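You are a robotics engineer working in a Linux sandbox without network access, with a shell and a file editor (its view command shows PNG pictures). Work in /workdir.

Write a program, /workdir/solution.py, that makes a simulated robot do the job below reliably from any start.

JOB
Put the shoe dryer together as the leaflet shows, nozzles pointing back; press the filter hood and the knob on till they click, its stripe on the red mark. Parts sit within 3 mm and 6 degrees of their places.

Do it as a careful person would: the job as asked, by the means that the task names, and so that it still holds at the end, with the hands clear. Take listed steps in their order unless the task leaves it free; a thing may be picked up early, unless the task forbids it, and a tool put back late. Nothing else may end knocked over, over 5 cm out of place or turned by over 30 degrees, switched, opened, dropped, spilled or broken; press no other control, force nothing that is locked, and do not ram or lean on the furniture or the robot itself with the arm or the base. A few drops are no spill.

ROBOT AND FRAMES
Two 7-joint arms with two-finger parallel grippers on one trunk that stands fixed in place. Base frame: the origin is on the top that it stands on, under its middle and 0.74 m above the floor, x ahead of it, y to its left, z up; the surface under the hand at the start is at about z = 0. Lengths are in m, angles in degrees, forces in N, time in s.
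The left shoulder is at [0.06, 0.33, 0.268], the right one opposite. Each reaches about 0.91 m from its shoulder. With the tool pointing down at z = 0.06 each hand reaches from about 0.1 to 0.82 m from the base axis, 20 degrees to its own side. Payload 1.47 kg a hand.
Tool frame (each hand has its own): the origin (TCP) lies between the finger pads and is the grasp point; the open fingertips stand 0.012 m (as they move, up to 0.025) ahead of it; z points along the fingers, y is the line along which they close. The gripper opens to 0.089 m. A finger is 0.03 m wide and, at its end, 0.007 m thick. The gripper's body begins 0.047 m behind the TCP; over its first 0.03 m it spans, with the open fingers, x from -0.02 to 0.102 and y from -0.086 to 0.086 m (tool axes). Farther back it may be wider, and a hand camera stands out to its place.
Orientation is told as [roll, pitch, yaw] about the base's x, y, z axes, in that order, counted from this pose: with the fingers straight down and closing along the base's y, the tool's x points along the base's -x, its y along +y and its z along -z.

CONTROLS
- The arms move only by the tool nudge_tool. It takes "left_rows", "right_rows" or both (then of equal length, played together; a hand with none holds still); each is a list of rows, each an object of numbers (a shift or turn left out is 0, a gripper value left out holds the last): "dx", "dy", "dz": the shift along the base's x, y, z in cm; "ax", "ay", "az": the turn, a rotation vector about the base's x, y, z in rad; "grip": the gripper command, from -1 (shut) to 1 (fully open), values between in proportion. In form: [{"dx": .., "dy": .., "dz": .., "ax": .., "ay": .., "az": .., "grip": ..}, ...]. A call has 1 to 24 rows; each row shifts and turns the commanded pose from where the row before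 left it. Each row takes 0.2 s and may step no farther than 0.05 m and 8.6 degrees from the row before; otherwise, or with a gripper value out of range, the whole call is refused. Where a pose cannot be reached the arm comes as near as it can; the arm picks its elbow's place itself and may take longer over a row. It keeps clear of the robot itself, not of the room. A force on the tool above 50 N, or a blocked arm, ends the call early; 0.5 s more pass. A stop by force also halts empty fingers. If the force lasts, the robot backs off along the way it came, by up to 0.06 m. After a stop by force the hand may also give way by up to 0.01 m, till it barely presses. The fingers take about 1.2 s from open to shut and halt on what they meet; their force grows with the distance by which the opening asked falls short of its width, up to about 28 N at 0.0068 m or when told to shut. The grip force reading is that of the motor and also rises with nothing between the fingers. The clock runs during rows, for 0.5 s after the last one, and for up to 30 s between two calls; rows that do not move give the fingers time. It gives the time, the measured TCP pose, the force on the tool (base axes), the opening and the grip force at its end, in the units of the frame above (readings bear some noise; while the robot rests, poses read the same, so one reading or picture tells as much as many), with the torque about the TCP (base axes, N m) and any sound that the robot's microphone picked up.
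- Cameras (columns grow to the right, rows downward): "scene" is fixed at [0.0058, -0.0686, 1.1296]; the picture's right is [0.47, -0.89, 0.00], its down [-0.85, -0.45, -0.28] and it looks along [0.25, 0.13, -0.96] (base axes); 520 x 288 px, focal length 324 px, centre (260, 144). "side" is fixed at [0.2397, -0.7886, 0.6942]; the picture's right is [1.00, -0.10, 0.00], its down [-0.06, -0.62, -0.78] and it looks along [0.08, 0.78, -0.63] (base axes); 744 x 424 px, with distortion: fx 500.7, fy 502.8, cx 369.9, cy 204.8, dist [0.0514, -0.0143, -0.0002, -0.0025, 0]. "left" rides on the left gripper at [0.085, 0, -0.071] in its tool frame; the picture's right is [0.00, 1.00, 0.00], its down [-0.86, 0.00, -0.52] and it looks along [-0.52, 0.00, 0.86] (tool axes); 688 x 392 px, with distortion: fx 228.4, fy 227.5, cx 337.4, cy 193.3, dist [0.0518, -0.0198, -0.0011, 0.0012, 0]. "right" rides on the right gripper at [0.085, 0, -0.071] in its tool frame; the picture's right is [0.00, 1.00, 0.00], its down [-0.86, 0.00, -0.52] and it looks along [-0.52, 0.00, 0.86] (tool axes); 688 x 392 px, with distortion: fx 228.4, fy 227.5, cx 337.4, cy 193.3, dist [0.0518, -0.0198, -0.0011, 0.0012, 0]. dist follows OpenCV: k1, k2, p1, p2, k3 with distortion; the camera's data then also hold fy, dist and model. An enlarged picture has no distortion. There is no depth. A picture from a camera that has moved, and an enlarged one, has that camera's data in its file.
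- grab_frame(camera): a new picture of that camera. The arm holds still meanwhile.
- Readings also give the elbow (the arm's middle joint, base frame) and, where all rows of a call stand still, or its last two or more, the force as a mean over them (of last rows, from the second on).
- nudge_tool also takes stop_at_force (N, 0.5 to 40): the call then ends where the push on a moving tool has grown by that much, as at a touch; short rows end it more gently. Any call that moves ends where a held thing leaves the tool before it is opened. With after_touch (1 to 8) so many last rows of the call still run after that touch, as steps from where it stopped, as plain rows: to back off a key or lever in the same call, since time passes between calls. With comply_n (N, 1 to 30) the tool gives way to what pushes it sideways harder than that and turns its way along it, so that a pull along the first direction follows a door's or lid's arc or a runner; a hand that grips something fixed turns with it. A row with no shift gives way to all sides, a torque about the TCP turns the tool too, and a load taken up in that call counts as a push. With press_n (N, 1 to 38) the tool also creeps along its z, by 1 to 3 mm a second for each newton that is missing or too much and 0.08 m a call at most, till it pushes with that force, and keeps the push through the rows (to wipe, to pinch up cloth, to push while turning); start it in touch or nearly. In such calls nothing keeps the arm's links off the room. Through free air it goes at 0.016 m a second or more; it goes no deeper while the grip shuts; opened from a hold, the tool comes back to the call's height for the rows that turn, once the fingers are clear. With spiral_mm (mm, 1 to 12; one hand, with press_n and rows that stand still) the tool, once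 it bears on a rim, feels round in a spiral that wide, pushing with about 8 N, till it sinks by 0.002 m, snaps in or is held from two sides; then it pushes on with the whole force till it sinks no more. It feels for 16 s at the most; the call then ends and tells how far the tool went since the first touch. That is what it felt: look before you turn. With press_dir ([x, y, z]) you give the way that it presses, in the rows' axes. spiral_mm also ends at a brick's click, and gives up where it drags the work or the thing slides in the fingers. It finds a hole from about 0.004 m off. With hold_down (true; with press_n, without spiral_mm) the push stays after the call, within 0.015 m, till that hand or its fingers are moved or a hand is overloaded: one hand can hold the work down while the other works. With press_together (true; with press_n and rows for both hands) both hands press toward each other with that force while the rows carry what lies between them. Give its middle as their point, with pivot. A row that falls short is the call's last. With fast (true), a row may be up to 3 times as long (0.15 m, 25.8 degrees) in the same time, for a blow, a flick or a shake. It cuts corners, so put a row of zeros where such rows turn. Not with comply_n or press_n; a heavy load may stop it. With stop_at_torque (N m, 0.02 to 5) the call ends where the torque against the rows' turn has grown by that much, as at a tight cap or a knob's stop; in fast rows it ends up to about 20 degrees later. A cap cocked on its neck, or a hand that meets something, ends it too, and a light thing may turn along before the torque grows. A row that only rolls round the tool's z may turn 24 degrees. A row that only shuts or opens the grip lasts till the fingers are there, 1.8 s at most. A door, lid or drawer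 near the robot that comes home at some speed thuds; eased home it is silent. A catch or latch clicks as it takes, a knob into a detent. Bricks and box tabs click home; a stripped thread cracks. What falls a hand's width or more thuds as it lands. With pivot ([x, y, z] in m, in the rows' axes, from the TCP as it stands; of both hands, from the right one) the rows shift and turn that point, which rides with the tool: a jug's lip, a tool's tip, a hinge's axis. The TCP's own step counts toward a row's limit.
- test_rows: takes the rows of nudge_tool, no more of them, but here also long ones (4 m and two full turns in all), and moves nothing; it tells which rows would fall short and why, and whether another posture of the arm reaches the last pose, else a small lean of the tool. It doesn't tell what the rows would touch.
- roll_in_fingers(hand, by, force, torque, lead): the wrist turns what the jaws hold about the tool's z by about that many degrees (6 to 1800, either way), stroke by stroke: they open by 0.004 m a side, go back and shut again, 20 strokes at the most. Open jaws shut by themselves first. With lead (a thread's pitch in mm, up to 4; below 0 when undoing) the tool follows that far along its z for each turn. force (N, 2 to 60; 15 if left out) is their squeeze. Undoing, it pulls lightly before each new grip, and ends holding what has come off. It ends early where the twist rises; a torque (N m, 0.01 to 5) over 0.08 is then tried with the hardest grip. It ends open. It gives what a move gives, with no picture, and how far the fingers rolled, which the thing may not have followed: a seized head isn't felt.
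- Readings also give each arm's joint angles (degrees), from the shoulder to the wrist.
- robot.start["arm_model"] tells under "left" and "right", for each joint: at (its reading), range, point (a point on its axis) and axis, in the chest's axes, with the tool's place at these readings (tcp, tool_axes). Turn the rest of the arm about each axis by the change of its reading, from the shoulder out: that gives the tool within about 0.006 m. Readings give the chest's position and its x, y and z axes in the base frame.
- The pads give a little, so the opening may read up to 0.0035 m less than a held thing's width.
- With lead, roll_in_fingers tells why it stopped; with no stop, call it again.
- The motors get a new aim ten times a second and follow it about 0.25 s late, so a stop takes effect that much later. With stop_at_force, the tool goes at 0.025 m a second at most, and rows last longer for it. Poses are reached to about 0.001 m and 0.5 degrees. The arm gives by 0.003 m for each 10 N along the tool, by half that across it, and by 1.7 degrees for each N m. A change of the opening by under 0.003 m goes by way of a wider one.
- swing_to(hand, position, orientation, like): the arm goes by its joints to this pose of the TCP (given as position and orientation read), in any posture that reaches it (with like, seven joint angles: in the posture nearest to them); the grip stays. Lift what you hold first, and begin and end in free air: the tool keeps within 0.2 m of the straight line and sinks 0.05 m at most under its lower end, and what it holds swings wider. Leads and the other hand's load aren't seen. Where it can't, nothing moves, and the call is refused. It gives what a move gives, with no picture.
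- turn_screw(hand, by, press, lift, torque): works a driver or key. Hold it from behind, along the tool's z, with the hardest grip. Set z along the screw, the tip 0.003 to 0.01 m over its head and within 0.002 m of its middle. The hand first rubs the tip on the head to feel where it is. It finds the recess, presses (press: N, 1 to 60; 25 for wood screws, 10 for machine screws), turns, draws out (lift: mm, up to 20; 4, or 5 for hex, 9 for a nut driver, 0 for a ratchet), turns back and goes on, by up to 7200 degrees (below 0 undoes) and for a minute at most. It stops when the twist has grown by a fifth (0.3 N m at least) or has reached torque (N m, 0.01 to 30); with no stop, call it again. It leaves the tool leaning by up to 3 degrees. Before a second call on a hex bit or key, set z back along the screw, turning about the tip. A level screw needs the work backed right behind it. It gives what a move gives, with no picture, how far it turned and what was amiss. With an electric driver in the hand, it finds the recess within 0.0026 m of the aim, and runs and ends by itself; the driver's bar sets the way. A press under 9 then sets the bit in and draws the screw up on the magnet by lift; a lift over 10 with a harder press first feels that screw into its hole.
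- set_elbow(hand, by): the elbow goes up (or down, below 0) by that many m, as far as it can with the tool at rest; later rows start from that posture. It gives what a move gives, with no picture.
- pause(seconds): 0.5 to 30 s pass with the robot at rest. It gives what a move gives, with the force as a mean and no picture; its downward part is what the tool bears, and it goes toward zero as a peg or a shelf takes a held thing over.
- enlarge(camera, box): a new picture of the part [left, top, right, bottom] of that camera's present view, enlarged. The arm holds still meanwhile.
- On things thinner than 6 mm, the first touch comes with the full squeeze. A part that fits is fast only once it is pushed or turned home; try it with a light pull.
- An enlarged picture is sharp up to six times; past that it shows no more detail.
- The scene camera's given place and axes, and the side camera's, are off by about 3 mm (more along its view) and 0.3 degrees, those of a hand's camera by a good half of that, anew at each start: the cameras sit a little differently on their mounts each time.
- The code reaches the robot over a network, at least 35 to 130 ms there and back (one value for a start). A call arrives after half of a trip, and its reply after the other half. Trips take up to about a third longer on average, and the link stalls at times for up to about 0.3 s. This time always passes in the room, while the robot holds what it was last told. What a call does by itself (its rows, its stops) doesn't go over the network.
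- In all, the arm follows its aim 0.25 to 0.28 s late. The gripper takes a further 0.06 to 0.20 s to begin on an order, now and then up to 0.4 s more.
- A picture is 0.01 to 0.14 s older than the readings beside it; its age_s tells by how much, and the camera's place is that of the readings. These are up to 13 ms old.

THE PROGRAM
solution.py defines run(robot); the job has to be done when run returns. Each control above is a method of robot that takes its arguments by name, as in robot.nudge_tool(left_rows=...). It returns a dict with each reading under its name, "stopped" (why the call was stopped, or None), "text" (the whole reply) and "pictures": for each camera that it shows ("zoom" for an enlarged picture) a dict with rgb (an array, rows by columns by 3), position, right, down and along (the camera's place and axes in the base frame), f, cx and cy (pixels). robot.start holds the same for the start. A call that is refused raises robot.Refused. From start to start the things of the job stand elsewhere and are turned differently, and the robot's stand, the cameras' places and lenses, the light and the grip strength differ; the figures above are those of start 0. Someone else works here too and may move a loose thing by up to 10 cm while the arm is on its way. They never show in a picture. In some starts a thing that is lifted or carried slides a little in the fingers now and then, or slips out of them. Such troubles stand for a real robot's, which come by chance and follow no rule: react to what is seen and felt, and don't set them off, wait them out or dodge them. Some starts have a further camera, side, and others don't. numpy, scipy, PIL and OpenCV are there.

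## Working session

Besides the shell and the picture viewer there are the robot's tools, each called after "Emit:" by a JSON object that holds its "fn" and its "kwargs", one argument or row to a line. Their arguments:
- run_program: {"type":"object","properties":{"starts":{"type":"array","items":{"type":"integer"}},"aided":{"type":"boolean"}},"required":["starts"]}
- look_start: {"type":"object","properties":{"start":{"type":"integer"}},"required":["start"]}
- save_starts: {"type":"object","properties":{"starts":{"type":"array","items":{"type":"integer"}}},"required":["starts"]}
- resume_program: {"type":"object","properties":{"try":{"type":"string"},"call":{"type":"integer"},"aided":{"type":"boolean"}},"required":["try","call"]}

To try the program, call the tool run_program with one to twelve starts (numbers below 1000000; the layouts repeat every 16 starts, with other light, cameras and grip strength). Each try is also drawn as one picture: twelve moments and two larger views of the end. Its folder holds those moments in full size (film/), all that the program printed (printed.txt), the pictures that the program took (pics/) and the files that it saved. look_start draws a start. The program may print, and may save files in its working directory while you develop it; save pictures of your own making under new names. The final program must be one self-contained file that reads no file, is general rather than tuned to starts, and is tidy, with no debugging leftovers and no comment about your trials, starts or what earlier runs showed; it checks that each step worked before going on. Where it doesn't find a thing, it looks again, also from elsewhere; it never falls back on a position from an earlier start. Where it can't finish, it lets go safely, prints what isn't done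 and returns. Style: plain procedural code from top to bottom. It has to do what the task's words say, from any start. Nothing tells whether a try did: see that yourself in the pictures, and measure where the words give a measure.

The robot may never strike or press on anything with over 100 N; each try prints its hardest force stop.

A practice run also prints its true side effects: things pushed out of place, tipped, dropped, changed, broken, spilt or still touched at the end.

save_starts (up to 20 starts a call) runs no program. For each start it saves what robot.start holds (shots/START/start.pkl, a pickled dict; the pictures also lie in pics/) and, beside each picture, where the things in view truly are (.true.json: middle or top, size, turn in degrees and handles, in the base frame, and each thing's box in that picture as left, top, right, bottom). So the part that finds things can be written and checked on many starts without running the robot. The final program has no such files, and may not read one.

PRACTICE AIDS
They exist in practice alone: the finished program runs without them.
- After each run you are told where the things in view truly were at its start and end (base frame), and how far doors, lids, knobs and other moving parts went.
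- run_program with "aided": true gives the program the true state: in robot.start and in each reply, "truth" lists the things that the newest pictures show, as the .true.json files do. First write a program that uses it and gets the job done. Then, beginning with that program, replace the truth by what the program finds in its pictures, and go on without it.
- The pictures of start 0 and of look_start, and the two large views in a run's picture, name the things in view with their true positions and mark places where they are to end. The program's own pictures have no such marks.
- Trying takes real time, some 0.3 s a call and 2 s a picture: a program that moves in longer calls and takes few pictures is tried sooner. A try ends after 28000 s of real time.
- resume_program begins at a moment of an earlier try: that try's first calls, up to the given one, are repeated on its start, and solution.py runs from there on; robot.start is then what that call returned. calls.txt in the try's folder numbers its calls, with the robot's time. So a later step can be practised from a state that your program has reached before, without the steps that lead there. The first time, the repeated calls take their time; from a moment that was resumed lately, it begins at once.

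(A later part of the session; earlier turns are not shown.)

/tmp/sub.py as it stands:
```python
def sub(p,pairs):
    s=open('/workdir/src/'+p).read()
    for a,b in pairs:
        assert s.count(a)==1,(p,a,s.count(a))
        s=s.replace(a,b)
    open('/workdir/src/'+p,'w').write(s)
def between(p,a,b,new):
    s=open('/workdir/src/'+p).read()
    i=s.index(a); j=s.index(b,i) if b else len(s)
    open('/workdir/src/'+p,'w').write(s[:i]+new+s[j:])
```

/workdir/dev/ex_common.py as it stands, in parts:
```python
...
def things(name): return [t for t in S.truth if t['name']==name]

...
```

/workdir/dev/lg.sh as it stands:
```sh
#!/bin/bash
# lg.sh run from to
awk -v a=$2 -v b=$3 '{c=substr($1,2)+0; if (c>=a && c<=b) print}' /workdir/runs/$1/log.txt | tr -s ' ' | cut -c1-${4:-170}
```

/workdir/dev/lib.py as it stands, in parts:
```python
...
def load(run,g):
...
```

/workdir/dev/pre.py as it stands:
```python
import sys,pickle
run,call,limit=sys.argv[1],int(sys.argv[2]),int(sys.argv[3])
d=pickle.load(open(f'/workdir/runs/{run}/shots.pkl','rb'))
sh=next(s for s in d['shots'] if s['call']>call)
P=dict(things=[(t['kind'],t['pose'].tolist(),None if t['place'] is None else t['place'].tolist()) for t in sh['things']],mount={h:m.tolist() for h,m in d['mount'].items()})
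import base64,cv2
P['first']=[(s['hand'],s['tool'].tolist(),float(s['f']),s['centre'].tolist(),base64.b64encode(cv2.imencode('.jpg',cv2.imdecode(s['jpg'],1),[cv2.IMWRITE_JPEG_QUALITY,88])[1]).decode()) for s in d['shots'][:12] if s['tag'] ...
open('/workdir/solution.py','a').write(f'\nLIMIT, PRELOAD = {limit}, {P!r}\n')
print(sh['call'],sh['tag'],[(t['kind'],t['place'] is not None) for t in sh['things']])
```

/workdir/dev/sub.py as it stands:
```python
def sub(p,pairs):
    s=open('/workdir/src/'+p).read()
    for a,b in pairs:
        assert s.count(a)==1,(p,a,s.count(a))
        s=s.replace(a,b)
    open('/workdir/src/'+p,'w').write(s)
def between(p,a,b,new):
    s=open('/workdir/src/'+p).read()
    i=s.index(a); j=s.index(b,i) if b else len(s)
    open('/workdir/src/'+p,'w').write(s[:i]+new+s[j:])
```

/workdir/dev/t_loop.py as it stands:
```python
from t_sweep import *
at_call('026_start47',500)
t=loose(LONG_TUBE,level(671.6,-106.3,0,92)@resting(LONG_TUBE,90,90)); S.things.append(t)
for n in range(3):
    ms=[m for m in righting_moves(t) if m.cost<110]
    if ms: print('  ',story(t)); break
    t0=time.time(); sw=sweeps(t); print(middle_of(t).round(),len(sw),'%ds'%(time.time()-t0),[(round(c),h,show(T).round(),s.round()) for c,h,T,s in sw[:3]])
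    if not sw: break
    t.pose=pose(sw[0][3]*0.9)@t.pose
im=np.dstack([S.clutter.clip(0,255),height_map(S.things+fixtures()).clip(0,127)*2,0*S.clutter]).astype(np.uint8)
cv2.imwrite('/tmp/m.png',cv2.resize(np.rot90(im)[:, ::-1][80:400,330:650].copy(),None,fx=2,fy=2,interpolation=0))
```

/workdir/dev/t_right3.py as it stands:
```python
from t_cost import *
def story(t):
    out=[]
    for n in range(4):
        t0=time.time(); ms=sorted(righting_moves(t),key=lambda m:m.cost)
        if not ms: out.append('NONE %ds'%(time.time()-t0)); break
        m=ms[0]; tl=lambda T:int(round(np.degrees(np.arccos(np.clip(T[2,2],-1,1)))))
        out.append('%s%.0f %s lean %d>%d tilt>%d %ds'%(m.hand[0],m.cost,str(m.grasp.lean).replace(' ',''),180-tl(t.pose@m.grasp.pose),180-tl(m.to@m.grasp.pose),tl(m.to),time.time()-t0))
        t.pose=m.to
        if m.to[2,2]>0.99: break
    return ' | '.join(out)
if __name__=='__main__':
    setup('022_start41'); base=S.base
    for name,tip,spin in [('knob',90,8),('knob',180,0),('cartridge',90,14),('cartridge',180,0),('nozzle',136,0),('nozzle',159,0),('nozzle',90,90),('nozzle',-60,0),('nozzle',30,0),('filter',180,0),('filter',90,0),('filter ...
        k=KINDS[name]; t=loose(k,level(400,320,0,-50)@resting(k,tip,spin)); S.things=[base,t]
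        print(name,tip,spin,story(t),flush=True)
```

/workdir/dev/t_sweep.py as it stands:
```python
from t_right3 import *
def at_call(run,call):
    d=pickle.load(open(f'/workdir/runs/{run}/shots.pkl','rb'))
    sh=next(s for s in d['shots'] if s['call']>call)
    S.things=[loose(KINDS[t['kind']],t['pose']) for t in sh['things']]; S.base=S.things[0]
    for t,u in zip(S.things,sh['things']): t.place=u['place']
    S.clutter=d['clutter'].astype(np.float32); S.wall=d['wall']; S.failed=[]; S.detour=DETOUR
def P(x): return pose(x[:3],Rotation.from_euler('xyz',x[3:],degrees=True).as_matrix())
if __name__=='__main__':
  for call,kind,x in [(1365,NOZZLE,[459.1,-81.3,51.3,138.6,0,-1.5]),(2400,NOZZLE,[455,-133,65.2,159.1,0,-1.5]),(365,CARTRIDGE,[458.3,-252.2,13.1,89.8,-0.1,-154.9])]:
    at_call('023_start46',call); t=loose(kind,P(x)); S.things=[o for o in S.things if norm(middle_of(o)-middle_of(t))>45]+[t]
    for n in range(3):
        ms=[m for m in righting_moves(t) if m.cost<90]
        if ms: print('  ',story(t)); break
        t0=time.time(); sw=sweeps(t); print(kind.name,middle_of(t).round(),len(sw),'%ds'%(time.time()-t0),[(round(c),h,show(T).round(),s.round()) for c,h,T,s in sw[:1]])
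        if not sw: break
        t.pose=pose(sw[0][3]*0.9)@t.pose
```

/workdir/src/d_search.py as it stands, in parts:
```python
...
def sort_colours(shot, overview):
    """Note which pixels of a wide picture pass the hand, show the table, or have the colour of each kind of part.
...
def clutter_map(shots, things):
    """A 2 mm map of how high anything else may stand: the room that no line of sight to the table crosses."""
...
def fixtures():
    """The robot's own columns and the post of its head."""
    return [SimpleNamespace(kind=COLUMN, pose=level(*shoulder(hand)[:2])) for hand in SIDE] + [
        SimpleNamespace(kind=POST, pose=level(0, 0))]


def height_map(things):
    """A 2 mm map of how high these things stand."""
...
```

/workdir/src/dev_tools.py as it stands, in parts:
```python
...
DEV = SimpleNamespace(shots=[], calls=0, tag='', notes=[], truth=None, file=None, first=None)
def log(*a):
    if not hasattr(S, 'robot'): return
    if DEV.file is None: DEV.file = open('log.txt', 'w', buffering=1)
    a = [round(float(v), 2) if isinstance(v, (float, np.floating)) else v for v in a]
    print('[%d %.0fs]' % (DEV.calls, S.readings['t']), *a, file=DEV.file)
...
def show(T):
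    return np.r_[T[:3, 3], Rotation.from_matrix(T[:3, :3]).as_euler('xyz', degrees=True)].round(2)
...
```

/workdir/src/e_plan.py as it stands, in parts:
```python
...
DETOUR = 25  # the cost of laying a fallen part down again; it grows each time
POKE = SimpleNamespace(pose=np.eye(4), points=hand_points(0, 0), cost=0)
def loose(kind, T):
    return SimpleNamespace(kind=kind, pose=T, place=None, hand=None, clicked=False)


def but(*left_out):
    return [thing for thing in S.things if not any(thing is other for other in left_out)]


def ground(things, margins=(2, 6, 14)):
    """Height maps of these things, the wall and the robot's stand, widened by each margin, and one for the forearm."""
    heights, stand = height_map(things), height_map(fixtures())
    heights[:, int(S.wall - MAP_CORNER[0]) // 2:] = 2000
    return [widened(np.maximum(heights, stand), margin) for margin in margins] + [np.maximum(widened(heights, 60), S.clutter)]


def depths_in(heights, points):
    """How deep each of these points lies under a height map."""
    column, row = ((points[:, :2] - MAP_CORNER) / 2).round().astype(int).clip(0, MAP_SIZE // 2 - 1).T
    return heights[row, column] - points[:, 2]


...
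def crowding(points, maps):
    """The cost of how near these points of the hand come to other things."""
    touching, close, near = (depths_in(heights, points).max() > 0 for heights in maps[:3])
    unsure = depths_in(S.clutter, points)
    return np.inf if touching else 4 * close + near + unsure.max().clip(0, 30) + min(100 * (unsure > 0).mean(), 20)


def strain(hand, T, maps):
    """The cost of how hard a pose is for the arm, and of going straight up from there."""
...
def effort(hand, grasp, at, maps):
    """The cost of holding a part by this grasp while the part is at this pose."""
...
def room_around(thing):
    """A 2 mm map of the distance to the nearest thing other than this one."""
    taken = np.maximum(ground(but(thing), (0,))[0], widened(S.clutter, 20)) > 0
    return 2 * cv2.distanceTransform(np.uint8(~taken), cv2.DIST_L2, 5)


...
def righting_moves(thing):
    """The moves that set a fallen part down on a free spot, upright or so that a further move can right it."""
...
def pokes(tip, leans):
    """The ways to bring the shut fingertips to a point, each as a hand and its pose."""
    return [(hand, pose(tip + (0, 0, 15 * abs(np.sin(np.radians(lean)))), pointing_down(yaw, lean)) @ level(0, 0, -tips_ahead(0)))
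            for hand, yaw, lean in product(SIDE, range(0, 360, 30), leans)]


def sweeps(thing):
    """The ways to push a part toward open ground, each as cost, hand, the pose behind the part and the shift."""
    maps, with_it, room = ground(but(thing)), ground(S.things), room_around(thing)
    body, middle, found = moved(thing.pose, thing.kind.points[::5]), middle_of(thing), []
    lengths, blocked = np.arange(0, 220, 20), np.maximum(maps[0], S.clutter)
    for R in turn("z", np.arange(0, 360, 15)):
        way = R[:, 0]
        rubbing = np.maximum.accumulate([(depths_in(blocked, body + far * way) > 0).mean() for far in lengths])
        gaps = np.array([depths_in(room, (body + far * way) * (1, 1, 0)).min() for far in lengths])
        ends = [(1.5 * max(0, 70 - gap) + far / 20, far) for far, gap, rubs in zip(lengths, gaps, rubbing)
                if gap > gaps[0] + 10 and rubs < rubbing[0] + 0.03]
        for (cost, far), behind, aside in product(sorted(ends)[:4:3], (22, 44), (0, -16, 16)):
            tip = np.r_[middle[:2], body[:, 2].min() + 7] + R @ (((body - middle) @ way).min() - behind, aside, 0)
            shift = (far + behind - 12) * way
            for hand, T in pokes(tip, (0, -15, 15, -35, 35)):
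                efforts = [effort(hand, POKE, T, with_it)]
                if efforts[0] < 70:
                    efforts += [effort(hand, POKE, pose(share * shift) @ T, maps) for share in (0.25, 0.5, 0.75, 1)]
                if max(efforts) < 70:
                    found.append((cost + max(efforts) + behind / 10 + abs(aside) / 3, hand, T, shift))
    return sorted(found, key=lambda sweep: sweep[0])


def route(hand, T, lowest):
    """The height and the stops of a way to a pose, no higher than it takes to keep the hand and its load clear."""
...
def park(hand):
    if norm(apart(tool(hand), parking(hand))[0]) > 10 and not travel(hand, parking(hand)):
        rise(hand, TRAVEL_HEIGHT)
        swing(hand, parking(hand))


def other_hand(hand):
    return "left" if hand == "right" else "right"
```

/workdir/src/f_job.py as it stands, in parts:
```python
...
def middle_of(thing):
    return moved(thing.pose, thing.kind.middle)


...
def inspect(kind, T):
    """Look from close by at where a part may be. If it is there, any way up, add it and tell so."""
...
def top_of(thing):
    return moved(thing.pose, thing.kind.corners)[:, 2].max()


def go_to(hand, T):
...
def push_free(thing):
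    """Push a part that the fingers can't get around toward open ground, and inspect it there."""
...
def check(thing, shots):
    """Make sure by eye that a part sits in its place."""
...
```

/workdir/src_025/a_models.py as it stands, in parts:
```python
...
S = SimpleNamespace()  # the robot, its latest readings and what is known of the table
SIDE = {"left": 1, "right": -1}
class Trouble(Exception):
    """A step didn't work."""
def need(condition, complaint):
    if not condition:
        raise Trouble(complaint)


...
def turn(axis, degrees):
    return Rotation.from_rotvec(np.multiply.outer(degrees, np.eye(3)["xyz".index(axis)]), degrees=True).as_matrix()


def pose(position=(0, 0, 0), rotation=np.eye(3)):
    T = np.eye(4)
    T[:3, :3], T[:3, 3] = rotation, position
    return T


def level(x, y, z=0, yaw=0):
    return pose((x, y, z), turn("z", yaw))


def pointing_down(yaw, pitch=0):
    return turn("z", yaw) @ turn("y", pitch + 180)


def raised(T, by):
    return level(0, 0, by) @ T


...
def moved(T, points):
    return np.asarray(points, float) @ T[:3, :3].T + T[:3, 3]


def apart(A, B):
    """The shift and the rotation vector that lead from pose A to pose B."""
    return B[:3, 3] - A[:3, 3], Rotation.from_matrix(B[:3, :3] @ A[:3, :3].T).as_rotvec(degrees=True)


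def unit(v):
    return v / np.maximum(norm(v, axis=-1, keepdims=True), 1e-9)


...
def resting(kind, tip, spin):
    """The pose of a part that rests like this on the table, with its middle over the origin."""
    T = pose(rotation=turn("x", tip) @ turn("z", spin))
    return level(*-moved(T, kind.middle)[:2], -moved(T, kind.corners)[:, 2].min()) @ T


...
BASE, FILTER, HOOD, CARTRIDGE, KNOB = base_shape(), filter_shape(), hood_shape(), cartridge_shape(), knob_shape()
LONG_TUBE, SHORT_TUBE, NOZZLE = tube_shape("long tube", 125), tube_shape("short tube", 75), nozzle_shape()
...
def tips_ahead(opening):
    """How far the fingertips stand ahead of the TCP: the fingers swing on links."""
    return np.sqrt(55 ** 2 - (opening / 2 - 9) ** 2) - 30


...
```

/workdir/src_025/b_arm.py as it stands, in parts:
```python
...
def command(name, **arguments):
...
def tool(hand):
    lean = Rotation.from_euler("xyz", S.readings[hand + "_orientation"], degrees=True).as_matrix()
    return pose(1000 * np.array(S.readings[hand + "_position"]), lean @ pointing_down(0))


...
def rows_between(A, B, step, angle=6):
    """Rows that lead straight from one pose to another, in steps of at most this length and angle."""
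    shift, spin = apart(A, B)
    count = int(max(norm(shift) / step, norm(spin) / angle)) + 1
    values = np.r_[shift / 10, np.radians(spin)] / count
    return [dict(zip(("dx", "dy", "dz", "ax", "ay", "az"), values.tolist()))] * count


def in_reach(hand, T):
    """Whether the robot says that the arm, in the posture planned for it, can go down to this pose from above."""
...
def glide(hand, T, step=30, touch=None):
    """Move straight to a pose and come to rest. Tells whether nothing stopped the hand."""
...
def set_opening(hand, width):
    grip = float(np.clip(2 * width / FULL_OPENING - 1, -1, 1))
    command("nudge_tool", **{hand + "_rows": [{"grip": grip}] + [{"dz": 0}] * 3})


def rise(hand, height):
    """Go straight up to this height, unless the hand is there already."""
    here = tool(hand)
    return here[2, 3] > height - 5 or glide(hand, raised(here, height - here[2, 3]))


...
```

View /tmp/m.png

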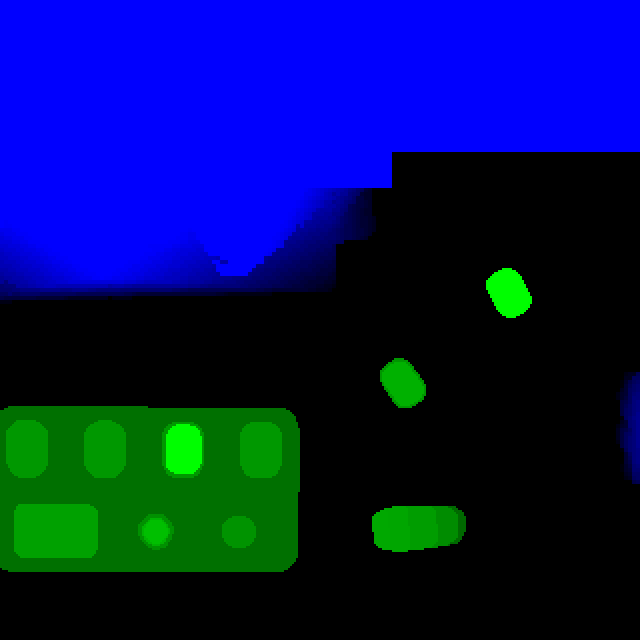

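```bash
cd /workdir; sed -n '/^def hover_over/,/^def press_home/p;/^def drag_free/,/^def check/p' final_021.py; grep -l "NO WAY" runs/*/log.txt; for r in $(grep -l "NO WAY" runs/*/log.txt | cut -d/ -f2); do echo "## $r"; grep -A14 "NO WAY" runs/$r/log.txt | grep -E "NO WAY|drag|found|TROUBLE" | tr -s ' ' | cut -c1-140 | head -12; done
```

```text
def hover_over(thing, leans):
    """Bring the shut fingertips of the handier arm over a part's top. Gives that hand and its pose at the touch."""
    maps, top = ground(but(thing)), np.r_[middle_of(thing)[:2], top_of(thing)]
    poke = SimpleNamespace(pose=level(0, 0, -tips_ahead(0)), points=hand_points(0, 0), cost=0)
    options = [(hand, pose(top, pointing_down(yaw, lean))) for hand in SIDE for yaw in range(0, 360, 30) for lean in leans]
    costs = np.array([effort(hand, poke, at, maps) for hand, at in options])
    for index in costs.argsort()[:(costs < 40).sum()]:
        hand, T = options[index][0], options[index][1] @ poke.pose
        park(other_hand(hand))
        if in_reach(hand, T):
            set_opening(hand, 0)
            go_to(hand, raised(T, 30))
            return hand, T
    raise Trouble(f"there is no way to the top of the {thing.kind.name}")


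def press_home(thing):
def drag_free(thing):
    """Draw a fallen part that the fingers can't get around toward open ground, and inspect it there."""
    hand, T = hover_over(thing, (0, -20, 20, -40, 40))
    maps, room, body = ground(but(thing)), room_around(thing), moved(thing.pose, thing.kind.corners)

    def tightness(shift):
        at_hand = max(crowding(moved(T, hand_points(0, 0)) + share * shift, maps) for share in (0.3, 0.6, 1))
        return at_hand + sum(depths_in(-room, (body + share * shift) * (1, 1, 0)).max() for share in (0.2, 0.5, 1))

    shift = min(turn("z", np.arange(0, 360, 15)) @ (60, 0, 0), key=tightness)
    if not glide(hand, raised(T, -25), 2, touch=3):
        rows = rows_between(T, pose(shift) @ T, 4)
        command("nudge_tool", **{hand + "_rows": rows}, press_n=4, press_dir=[0, 0, -1])
    rise(hand, T[2, 3] + 40)
    S.things = but(thing)
    need(inspect(thing.kind, pose(shift) @ thing.pose), f"the {thing.kind.name} didn't follow the fingers")


def check(thing, shots):
runs/019_start12/log.txt
runs/023_start46/log.txt
runs/023_start48/log.txt
## 019_start12
[1176 2108s] NO WAY to right short tube [211.6 322.3 23.8 89.9 0.2 48.6]
[1182 2133s] drag left [-15.5 58. 0. ] [252.1 288.8 70.8 180. 20. -30. ]
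[1206 2172s] found [193. 368. 23.7 89.9 22.6 47.3] E(0 0 0|0 tilt90)
## 023_start46
[361 656s] NO WAY to right cartridge [ 458.3 -252.2 13.1 89.8 -0.1 -154.9]
[367 675s] drag right [30. 52. 0.] [ 449.9 -234.3 50. 180. 0. 180. ]
[391 721s] found [ 474.7 -242. 12.9 89.3 8.4 -151.4] E(0 0 0|0 tilt90)
[391 721s] NO WAY to right cartridge [ 474.7 -242. 12.9 89.3 8.4 -151.4]
[397 739s] drag right [15.5 58. 0. ] [ 465.2 -224.6 50. 180. 0. 150. ]
[423 785s] found [ 485.6 -229.8 13.4 90.2 -7.2 -149.8] E(0 0 0|0 tilt90)
[1362 2455s] NO WAY to right nozzle [459.1 -81.3 51.3 138.6 -0. -1.5]
[1367 2473s] drag right [ 30. -52. 0.] [ 462.1 -117.5 90.5 180. 20. 60. ]
[1391 2515s] found [458.5 -79.7 50.9 138.2 -0.2 -1.2] E(0 1 1|0 tilt138)
[1391 2515s] NO WAY to right nozzle [458.5 -79.7 50.9 138.2 -0.2 -1.2]
[1396 2534s] drag right [ 30. -52. 0.] [ 461.8 -116. 90.1 180. 20. 60. ]
[1420 2576s] found [458.4 -78.2 50.9 138.3 -0.3 -1.2] E(0 0 1|0 tilt138)
## 023_start48
[807 1539s] NO WAY to right long tube [424.3 -56.2 23.4 89.7 -21.9 -44.9]
[813 1566s] drag right [60. 0. 0.] [ 375.2 -105.3 73. -180. 0. -120. ]
[845 1626s] found [483.9 -55.9 23.3 89.9 -21.7 -45. ] E(0 0 -1|0 tilt90)
[845 1626s] NO WAY to right long tube [483.9 -55.9 23.3 89.9 -21.7 -45. ]
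[851 1650s] drag right [-60. 0. 0.] [ 434.9 -105. 72.4 180. 0. 180. ]
[874 1694s] found [423.1 -55. 23. 89.6 -22.8 -44.6] E(0 1 -1|0 tilt90)
[874 1694s] NO WAY to right long tube [423.1 -55. 23. 89.6 -22.8 -44.6]
[880 1720s] drag right [60. 0. 0.] [ 374.3 -104.3 72.7 -180. 0. -120. ]
[912 1780s] found [483.6 -56. 23. 89.8 -22. -46.1] E(1 0 -1|0 tilt90)
[912 1780s] NO WAY to right long tube [483.6 -56. 23. 89.8 -22. -46.1]
[918 1803s] drag right [-58. -15.5 0. ] [ 433.5 -104.1 72.3 180. 0. -30. ]
[942 1845s] found [426.8 -70.5 22.9 89.5 -22. -45.9] E(0 -1 -1|0 tilt90)
```

```bash
cd /workdir/dev; cat > /tmp/e.py <<'E'
from sub import *
between('e_plan.py','def pokes(','def route(','''def pokes(tip, leans):
    """The ways to bring the lowest edge of the shut fingertips to a point, each as a hand and its pose."""
    return [(hand, pose(tip, pointing_down(yaw, lean)) @ level(13 * np.sign(lean), 0, -tips_ahead(0)))
            for hand, yaw, lean in product(SIDE, range(0, 360, 30), leans)]


def sweeps(thing):
    """The ways to move a part toward open ground with shut fingers: pushed from behind, or drawn along by its top."""
    maps, with_it, room = ground(but(thing)), ground(S.things), room_around(thing)
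    body, middle, found = moved(thing.pose, thing.kind.points[::5]), middle_of(thing), []
    lengths, blocked = np.arange(0, 220, 20), np.maximum(maps[0], S.clutter)
    top = body[body[:, 2] > body[:, 2].max() - 2]
    for R in turn("z", np.arange(0, 360, 15)):
        way = R[:, 0]
        rubbing = np.maximum.accumulate([(depths_in(blocked, body + far * way) > 0).mean() for far in lengths])
        gaps = np.array([depths_in(room, (body + far * way) * (1, 1, 0)).min() for far in lengths])
        ends = [(1.5 * max(0, 70 - gap) + far / 20, far) for far, gap, rubs in zip(lengths, gaps, rubbing)
                if gap > gaps[0] + 10 and rubs < rubbing[0] + 0.03]
        back = np.r_[middle[:2], body[:, 2].min() + 9] + way * ((body - middle) @ way).min()
        touches = [(back + R @ (-behind, aside, 0), behind - 12, behind / 10 + abs(aside) / 3, False)
                   for behind, aside in product((22, 44), (0, -16, 16))]
        touches.append((top.mean(0), 0, 50 * (thing.kind in (NOZZLE, CARTRIDGE, KNOB)), True))  # rounded tops give no hold
        for (cost, far), (tip, lead, poorness, on_top) in product(sorted(ends)[:4:3], touches):
            shift = (far + lead) * way
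            for hand, T in pokes(tip, (0, -15, 15, -35, 35)):
                worst = effort(hand, POKE, T, maps if on_top else with_it)
                for share in (0.25, 0.5, 0.75, 1):
                    worst = max(worst, effort(hand, POKE, pose(share * shift) @ T, maps)) if worst < 45 else worst
                if worst < 45:
                    found.append(SimpleNamespace(hand=hand, pose=T, shift=shift, on_top=on_top, cost=cost + poorness + worst))
    return sorted(found, key=lambda sweep: sweep.cost)


''')
between('f_job.py','def push_free(','def check(','''def push_free(thing):
    """Move a part that the fingers can't get around toward open ground, and inspect it there."""
    DEV.tag = 'push ' + thing.kind.name  #dev
    for sweep in sweeps(thing):
        hand, T, end = sweep.hand, sweep.pose, pose(sweep.shift) @ sweep.pose
        park(other_hand(hand))
        if in_reach(hand, T) and in_reach(hand, end):
            break
    else:
        raise Trouble(f"there is no way to the {thing.kind.name}")
    log('  sweep', sweep.cost, sweep.on_top, hand, sweep.shift, show(T))  #dev
    set_opening(hand, 0)
    go_to(hand, raised(T, top_of(thing) + 50 - T[2, 3]))
    S.failed.append((hand, T))  # should the part stay, another way is tried next
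    if sweep.on_top:
        if glide(hand, raised(T, 10), touch=5) and not glide(hand, raised(T, -10), 2, touch=3):
            command("nudge_tool", **{hand + "_rows": rows_between(T, end, 9)}, press_n=4, press_dir=[0, 0, -1])
    elif glide(hand, T, touch=5):
        glide(hand, end, 5, touch=6)
        glide(hand, pose(-5 * unit(sweep.shift)) @ tool(hand))
    gone = 0.9 * apart(T, tool(hand))[0] * (1, 1, 0)
    rise(hand, top_of(thing) + 50)
    S.things = but(thing)
    need(inspect(thing.kind, pose(gone) @ thing.pose), f"the {thing.kind.name} didn't follow the fingers")


''')
E
PYTHONPATH=. python /tmp/e.py; cd ..; ./b.sh; cd dev
sed -i 's/\[(round(c),h,show(T).round(),s.round()) for c,h,T,s in sw\[:[13]\]\]/[(round(w.cost),w.on_top,w.hand,show(w.pose).round(),w.shift.round()) for w in sw[:2]]/; s/sw\[0\]\[3\]/sw[0].shift/; s/m.cost<90/m.cost<110/' t_loop.py t_sweep.py; python t_loop.py & python t_sweep.py; wait
```

```text
ok 0.35
[ 672. -106.   17.] 0 1s []
nozzle [ 458. -125.   33.] 118 3s [(124, True, 'left', array([456., -94.,  94., 180.,  15., -60.]), array([ 20., -35.,   0.])), (125, True, 'right', array([456., -94.,  94., 180.,  15., -60.]), array([ 20., -35.,   0.]))]
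nozzle [ 476. -156.   33.] 0 0s []
nozzle [ 454. -167.   33.] 125 4s [(86, False, 'right', array([465., -69.,  36., 180.,  15.,  30.]), array([  -0., -232.,    0.])), (94, True, 'right', array([ 455., -158.,  101.,  180.,   35.,  -60.]), array([  -0., -200.,    0.]))]
   r45 (270,-150,0,0,40) lean 9>14 tilt>136 5s | r31 (90,90,0,0,26) lean 46>60 tilt>30 5s | l3 (90,0,4,0,35) lean 30>0 tilt>0 3s
cartridge [ 450. -234.   13.] 191 4s [(80, True, 'right', array([ 450., -235.,   49.,  180.,    0.,  180.]), array([  90., -156.,    0.])), (81, True, 'right', array([ 456., -232.,   52.,  180.,  -15.,   30.]), array([  90., -156.,    0.]))]
   r57 (89,90,0,0,13) lean 0>0 tilt>90 3s | r10 (89,60,8,0,11) lean 30>60 tilt>0 1s
```

```bash
cd /workdir/dev; cat > t_push.py <<'E'
from t_sweep import *
def scene(run,call,kind,T):
    d=load(run,globals()); S.detour=DETOUR
    sv=[s for s in d['shots'] if s.tag=='survey' and s.call<call][-12:]
    shots=[sort_colours(s,True) for s in sv]
    t=loose(kind,T); th=next(s for s in d['shots'] if s.call>call).things
    S.things=[o for o in th if norm(middle_of(o)-middle_of(t))>45]+[t]; S.base=S.things[0]
    S.clutter=clutter_map(shots,S.things); return t
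if __name__=='__main__':
  for run,call,kind,T in [('026_start47',500,LONG_TUBE,level(671.6,-106.3,0,92)@resting(LONG_TUBE,90,90)),('023_start46',1365,NOZZLE,P([459.1,-81.3,51.3,138.6,0,-1.5])),('023_start46',365,CARTRIDGE,P([458.3,-252.2,13.1,89.8,-0.1,-154.9])),('023_start48',810,LONG_TUBE,P([424.3,-56.2,23.4,89.7,-21.9,-44.9]))][int(sys.argv[1])::2]:
    t=scene(run,call,kind,T)
    im=np.dstack([S.clutter.clip(0,255),(height_map(S.things+fixtures())>0)*(80+height_map(S.things).clip(0,175)),0*S.clutter]).astype(np.uint8)
    cv2.imwrite(f'/tmp/m{call}.png',np.rot90(im)[:, ::-1][100:420,250:700].copy())
    for n in range(3):
        ms=[m for m in righting_moves(t) if m.cost<110]
        if ms: print('  ',story(t)); break
        t0=time.time(); sw=sweeps(t); print(kind.name,middle_of(t).round(),len(sw),'%ds'%(time.time()-t0),[(round(w.cost),w.on_top,w.hand,show(w.pose).round(),w.shift.round()) for w in [next((w for w in sw if w.on_top==k),None) for k in (0,1)] if w])
        if not sw: break
        t.pose=pose(sw[0].shift*0.9)@t.pose
E
python t_push.py 0 > /tmp/r0 & python t_push.py 1 > /tmp/r1; wait; cat /tmp/r0 /tmp/r1; python -c "
import cv2,numpy as np
i=[cv2.imread(f'/tmp/m{c}.png') for c in (500,1365,365,810)]
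cv2.imwrite('/tmp/m.png',np.vstack([np.hstack(i[:2]),np.hstack(i[2:])]))"
```

```text
long tube [ 672. -106.   17.] 24 0s [(117, True, 'left', array([ 662., -108.,   61.,  180.,   35., -150.]), array([-104.,  -60.,    0.]))]
   r54 (180,-90,0,0,17) lean 0>0 tilt>90 6s | r23 (0,60,0,-4,22) lean 30>60 tilt>0 3s
cartridge [ 450. -234.   13.] 191 4s [(89, False, 'right', array([ 454., -188.,   34.,  180.,    0.,  180.]), array([ 13., -48.,   0.])), (79, True, 'right', array([ 450., -235.,   49.,  180.,    0.,  180.]), array([  90., -156.,    0.]))]
   r57 (89,90,0,0,13) lean 0>0 tilt>90 2s | r10 (89,60,8,0,11) lean 30>60 tilt>0 1s
nozzle [ 458. -125.   33.] 124 3s [(124, True, 'left', array([456., -94.,  94., 180.,  15., -60.]), array([ 20., -35.,   0.]))]
nozzle [ 476. -156.   33.] 0 0s []
long tube [ 375. -105.   24.] 331 2s [(77, True, 'right', array([ 379., -101.,   72., -180.,    0., -120.]), array([40.,  0.,  0.]))]
long tube [ 411. -105.   24.] 110 1s [(11, True, 'right', array([ 415., -101.,   72.,  180.,    0.,  -30.]), array([ 100., -173.,    0.]))]
   r58 (270,-90,0,0,24) lean 22>0 tilt>90 6s | r10 (270,-60,0,0,30) lean 30>60 tilt>0 3s
```

View /tmp/m.png

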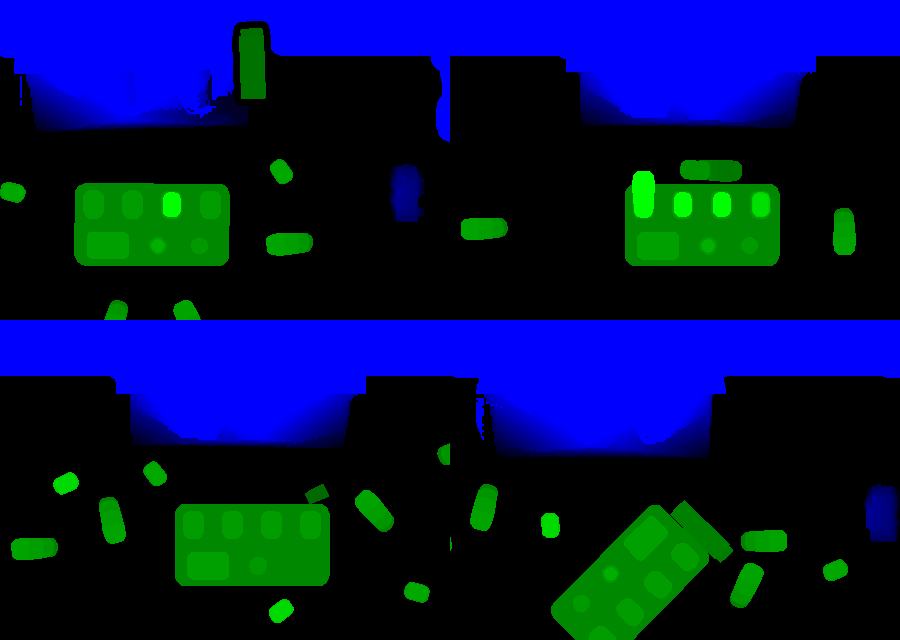

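```bash
cd /workdir/dev; cat > /tmp/e.py <<'E'
from sub import *
between('e_plan.py','def pokes(','def sweeps(','''def pokes(tip, leans, heel=0):
    """The ways to bring the shut fingertips to a point, each as a hand and its pose. heel is how far off their middle."""
    return [(hand, pose(tip + (0, 0, (15 - heel) * abs(np.sin(np.radians(lean)))), pointing_down(yaw, lean))
             @ level(heel * np.sign(lean), 0, -tips_ahead(0))) for hand, yaw, lean in product(SIDE, range(0, 360, 30), leans)]


''')
sub('e_plan.py',[("pokes(tip, (0, -15, 15, -35, 35)):","pokes(tip, (0, -15, 15, -35, 35), 13 * on_top):"),("min() + 9]","min() + 7]")])
E
PYTHONPATH=. python /tmp/e.py; cat > t_push2.py <<'E'
from t_push import *
t=scene('023_start46',1365,NOZZLE,P([459.1,-81.3,51.3,138.6,0,-1.5]))
maps,w=ground(but(t)),ground(S.things); body=moved(t.pose,t.kind.points); print(body.min(0),body.max(0))
for x in (460,475,490):
  for y in (-40,-20):
    r=[]
    for h,T in pokes(np.array([x,y,7.]),(0,-15,15,-35,35)):
        r.append((effort(h,POKE,T,w),h,show(T)[3:].round(),crowding(moved(T,POKE.points),w),strain(h,T,w)))
    r.sort(key=lambda a:a[0]); print(x,y,[(round(a[0],0),a[1],a[2],round(a[3],0),round(a[4],0)) for a in r[:2]])
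E
python t_push2.py | sed 's/np.float..//g' & python t_push.py 0; wait
```

```text
[ 435.8 -183.5    0.6] [478.6 -62.7  67.6]
460 -40 [((inf), 'left', array([180.,   0., 180.]), inf, (0.0)), ((inf), 'left', array([180.,  15., 180.]), inf, (4.0))]
460 -20 [((58.0), 'right', array([180.,  35.,  -0.]), (55.0), (0.0)), ((58.0), 'left', array([180.,  35.,  -0.]), (55.0), (0.0))]
475 -40 [((54.0), 'right', array([180.,  35.,  30.]), (51.0), (0.0)), ((54.0), 'left', array([180.,  35.,  30.]), (51.0), (0.0))]
475 -20 [((53.0), 'right', array([180.,  35.,  30.]), (50.0), (0.0)), ((53.0), 'left', array([180.,  35.,  30.]), (50.0), (0.0))]
490 -40 [((46.0), 'right', array([180.,  15.,  -0.]), (45.0), (0.0)), ((46.0), 'left', array([180.,  15.,  -0.]), (45.0), (0.0))]
490 -20 [((6.0), 'left', array([-180.,   15.,  -90.]), (5.0), (0.0)), ((6.0), 'right', array([-180.,   15.,  -90.]), (5.0), (0.0))]
long tube [ 672. -106.   17.] 24 0s [(117, True, 'left', array([ 662., -108.,   62.,  180.,   35., -150.]), array([-104.,  -60.,    0.]))]
   r54 (180,-90,0,0,17) lean 0>0 tilt>90 5s | r23 (0,60,0,-4,22) lean 30>60 tilt>0 3s
cartridge [ 450. -234.   13.] 215 4s [(48, False, 'right', array([ 460., -188.,   35.,  180.,  -15.,  180.]), array([  49., -184.,    0.])), (79, True, 'right', array([ 450., -235.,   49.,  180.,    0.,  180.]), array([  90., -156.,    0.]))]
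   r57 (89,90,0,0,13) lean 0>0 tilt>90 2s | r10 (89,60,8,0,11) lean 30>60 tilt>0 1s
```

```bash
cd /workdir/dev; cat > /tmp/e.py <<'E'
from sub import *
between('e_plan.py','def pokes(','def sweeps(','''def pokes(tip, leans, heel=0):
    """The ways to bring the shut fingertips to a point, each as a hand and its pose. heel is how far off their middle."""
    found = []
    for yaw, lean, spin in product(range(0, 360, 30), leans, (0, 90)):
        if not spin or lean and not heel:
            T = pose(tip + (0, 0, (15 - heel) * abs(np.sin(np.radians(lean)))), pointing_down(yaw, lean))
            found += [(hand, T @ level(heel * np.sign(lean), 0, -tips_ahead(0), spin)) for hand in SIDE]
    return found


''')
E
PYTHONPATH=. python /tmp/e.py; python t_push.py 1 & python t_push.py 0 >/tmp/r0; wait; cat /tmp/r0
```

```text
nozzle [ 458. -125.   33.] 125 4s [(129, False, 'right', array([ 479.,  -44.,   35., -165.,    0.,   60.]), array([  -0., -210.,    0.])), (124, True, 'left', array([456., -94.,  94., 180.,  15., -60.]), array([ 20., -35.,   0.]))]
nozzle [ 476. -156.   33.] 0 0s []
long tube [ 375. -105.   24.] 333 3s [(77, True, 'right', array([ 379., -101.,   72., -180.,    0., -120.]), array([40.,  0.,  0.]))]
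long tube [ 411. -105.   24.] 110 1s [(11, True, 'right', array([ 415., -101.,   72.,  180.,    0.,  -30.]), array([ 100., -173.,    0.]))]
   r58 (270,-90,0,0,24) lean 22>0 tilt>90 5s | r10 (270,-60,0,0,30) lean 30>60 tilt>0 3s
long tube [ 672. -106.   17.] 24 0s [(117, True, 'left', array([ 662., -108.,   62.,  180.,   35., -150.]), array([-104.,  -60.,    0.]))]
   r54 (180,-90,0,0,17) lean 0>0 tilt>90 5s | r23 (0,60,0,-4,22) lean 30>60 tilt>0 3s
cartridge [ 450. -234.   13.] 254 7s [(48, False, 'right', array([ 460., -188.,   35.,  180.,  -15.,  180.]), array([  49., -184.,    0.])), (79, True, 'right', array([ 450., -235.,   49.,  180.,    0.,  180.]), array([  90., -156.,    0.]))]
   r57 (89,90,0,0,13) lean 0>0 tilt>90 2s | r10 (89,60,8,0,11) lean 30>60 tilt>0 1s
```

```bash
cd /workdir; sed -i 's/0, 50 \* (thing.kind in (NOZZLE/0, 90 * (thing.kind in (NOZZLE/' src/e_plan.py; ./b.sh; python dev/pre.py 023_start46 1291 900; wc -c solution.py
```

```text
ok 0.26
1298 survey [('base', False), ('filter', True), ('filter hood', True), ('long tube', True), ('long tube', True), ('short tube', True), ('knob', True), ('cartridge', True), ('nozzle', True), ('short tube', True), ('nozzle', False), ('nozzle', False)]
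854422 solution.py
```

Emit:
{"fn": "resume_program", "kwargs": {
  "try": "023_start46",
  "call": 1291,
  "aided": true
}}

```text
start 46: the program ran to its end; ended at 3962 s after 811 calls; force stops 0; side effects: none; picture: runs/027_start46/film.png
truly, at the start (base frame, m): shoe dryer base middle [0.35, -0.105, 0.038], turned -90.0 degrees; short air tube middle [0.491, 0.089, 0.045], turned 128.0 degrees; shoe nozzle middle [0.342, 0.33, 0.043], turned 3.0 degrees; long air tube middle [0.472, 0.268, 0.07], turned -158.0 degrees; shoe nozzle middle [0.4, 0.176, 0.043], turned 102.0 degrees; long air tube middle [0.218, -0.164, 0.07], turned 32.0 degrees; shoe nozzle middle [0.416, -0.351, 0.043], turned -48.0 degrees; short air tube middle [0.254, -0.436, 0.045], turned 158.0 degrees; shoe nozzle middle [0.578, -0.491, 0.043], turned -157.0 degrees; air filter middle [0.18, 0.023, 0.01], turned 166.0 degrees; scent cartridge middle [0.504, -0.436, 0.02], turned 49.0 degrees; filter hood middle [0.108, 0.185, 0.013], turned 153.0 degrees; timer knob middle [0.143, -0.241, 0.009], turned -14.0 degrees; leaflet middle [0.642, -0.078, 0.133], turned -91.0 degrees; new brush middle [0.41, -0.615, 0.063], turned 0.0 degrees; wheel cradle middle [0.41, -0.615, 0.013], turned -90.0 degrees
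truly, at the end (base frame, m): shoe dryer base middle [0.35, -0.105, 0.038], turned -90.0 degrees; short air tube middle [0.387, -0.012, 0.106], turned -86.0 degrees; shoe nozzle middle [0.342, 0.33, 0.043], turned 3.0 degrees; long air tube middle [0.39, -0.069, 0.126], turned 90.0 degrees; shoe nozzle middle [0.407, 0.173, 0.043], turned 120.0 degrees; long air tube middle [0.39, -0.144, 0.126], turned -91.0 degrees; shoe nozzle middle [0.256, 0.207, 0.025], turned -4.0 degrees; short air tube middle [0.39, -0.222, 0.101], turned 90.0 degrees; shoe nozzle middle [0.477, -0.081, 0.02], turned -36.0 degrees; air filter middle [0.308, -0.017, 0.066], turned -90.0 degrees; scent cartridge middle [0.308, -0.118, 0.076], turned 30.0 degrees; filter hood middle [0.308, -0.017, 0.069], turned 90.0 degrees; timer knob middle [0.308, -0.2, 0.065], turned -90.0 degrees; lint filter middle [0.266, 0.585, 0.096], turned -90.0 degrees; wall brush middle [0.336, 0.585, 0.096], turned -90.0 degrees; wall brush middle [0.186, 0.585, 0.096], turned -90.0 degrees
Trouble: the nozzle slipped from the fingers
Trouble: there is no way to the nozzle
Trouble: there is no way to the nozzle
Trouble: there is no way to the nozzle
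Trouble: there is no way to the nozzle
Trouble: there is no way to the nozzle
Trouble: there is no way to the nozzle
Not done: 1 x nozzle
Not done: 2 x nozzle
```

```bash
cd /workdir; dev/lg.sh 027_start46 60 215 190 | grep -v "travel.*hit -\?0 \|view "
```

```text
[74 2474s] inspect nozzle [543.9 239.6 24.1] 3 0.9 [(0.9, 60), (0.28, 95), (0.23, 146), (0.21, 123), (0.2, 95)]
[74 2474s] found [550.4 286.3 21.7 -60.1 -0. 173.5] E(0 1 0|0 tilt60)
[99 2516s] inspect nozzle [ 494.2 -402.4 18.6] 3 0.82 [(0.82, 89), (0.25, 92), (0.25, 135), (0.23, 84), (0.22, 128)]
[99 2516s] found [ 447.2 -406.6 19.3 77. 86.7 55.8] E(-1 0 1|2 tilt89)
[99 2516s] wall 744 found 13
[104 2531s] ==== nozzle left cost 6.68 lean (270, 45, 0, 0, 32) width 37.0 final False [550.4 286.3] [424. 182.4 0. 0. 0. 120. ]
[109 2541s] look 0.02 [0.2 0.3] 0.95 459 roomy True E(0 1 0|0 tilt60)
[115 2550s] closed 37.5 28.1 [-0.7 -0.2 -0.4 -0. 0.2 -0.1] 0.9 E(1 1 0|0 tilt60)
[116 2551s] travel left h 123 stops 1 hit 1 [ -7. 23. 15. 110. 21. 85. -150.]
[121 2560s] held 0.92 0.84 0.73 37.5 E(0 0 -1|0)
[125 2569s] nudge_tool stopped in row 5 (left hand): touch
[125 2569s] lowered off [ 0.5 0.6 -0.2] F [-0.4, -0.1, 0.0] [-0.02, 0.01, 0.04] 37.5
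[126 2571s] open [0.3, -0.7, 0.1]
[147 2603s] inspect nozzle [406. 172. 42.1] 3 0.9 [(0.9, 0), (0.36, 27), (0.32, 13), (0.19, 29), (0.17, 47)]
[147 2603s] found [424.6 183.6 0. 0. 0. 120. ] E(0 0 -1|0)
[151 2615s] ==== nozzle right cost 29.56 lean (180, 60, 4, 4, 29) width 53.0 final False [ 447.2 -406.6] [252. 133.2 0. 0. 0. 0. ]
[156 2626s] look 0.0 [-0.2 -0.1] 0.82 472 roomy True E(-1 0 1|2 tilt89)
[162 2635s] closed 51.5 27.4 [ 0.1 2. 2.3 2.8 -0.1 -0. ] 0.82 E(0 0 1|2 tilt89)
[170 2656s] held 0.21 0.68 0.58 SLID [-0. -0. -2.7 0. 0.1 0. ] 51.2 E(-1 0 0|-1)
[173 2664s] nudge_tool stopped in row 3 (right hand): touch
[173 2664s] lowered off [-0.6 1.1 4.4] F [-1.0, -1.0, 1.2] [-0.01, -0.01, -0.05] 51.2
[174 2665s] open [0.1, 1.0, 0.5]
[177 2671s] nudge_tool right hand out of reach, approached as far as the arm can: row 2 (row 2: the arm would meet the other arm; short by 0.01 m and 0.0 degrees)
[198 2698s] inspect nozzle [252. 154. 42.1] 3 0.89 [(0.89, 0), (0.29, 19), (0.21, 51), (0.19, 28), (0.19, 126)]
[198 2698s] found [252.3 134.4 0. 0. 0. -3.5] E(0 0 -1|-1)
[202 2710s] ==== nozzle right cost 1.25 lean 0 width 40 final True [252.3 134.4] 
[209 2723s] look 0.0 [-0. 1.1] 0.87 463 roomy True E(0 1 -1|-1)
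[214 2732s] closed 40.6 27.5 [-0.2 0.1 0. 0. 0. -0.5] 0.66 E(0 1 -1|0)
[215 2734s] nudge_tool stopped in row 4 (right hand): the held thing left the tool; the commanded pose is now the measured one
[215 2734s] TROUBLE the nozzle slipped from the fingers
```

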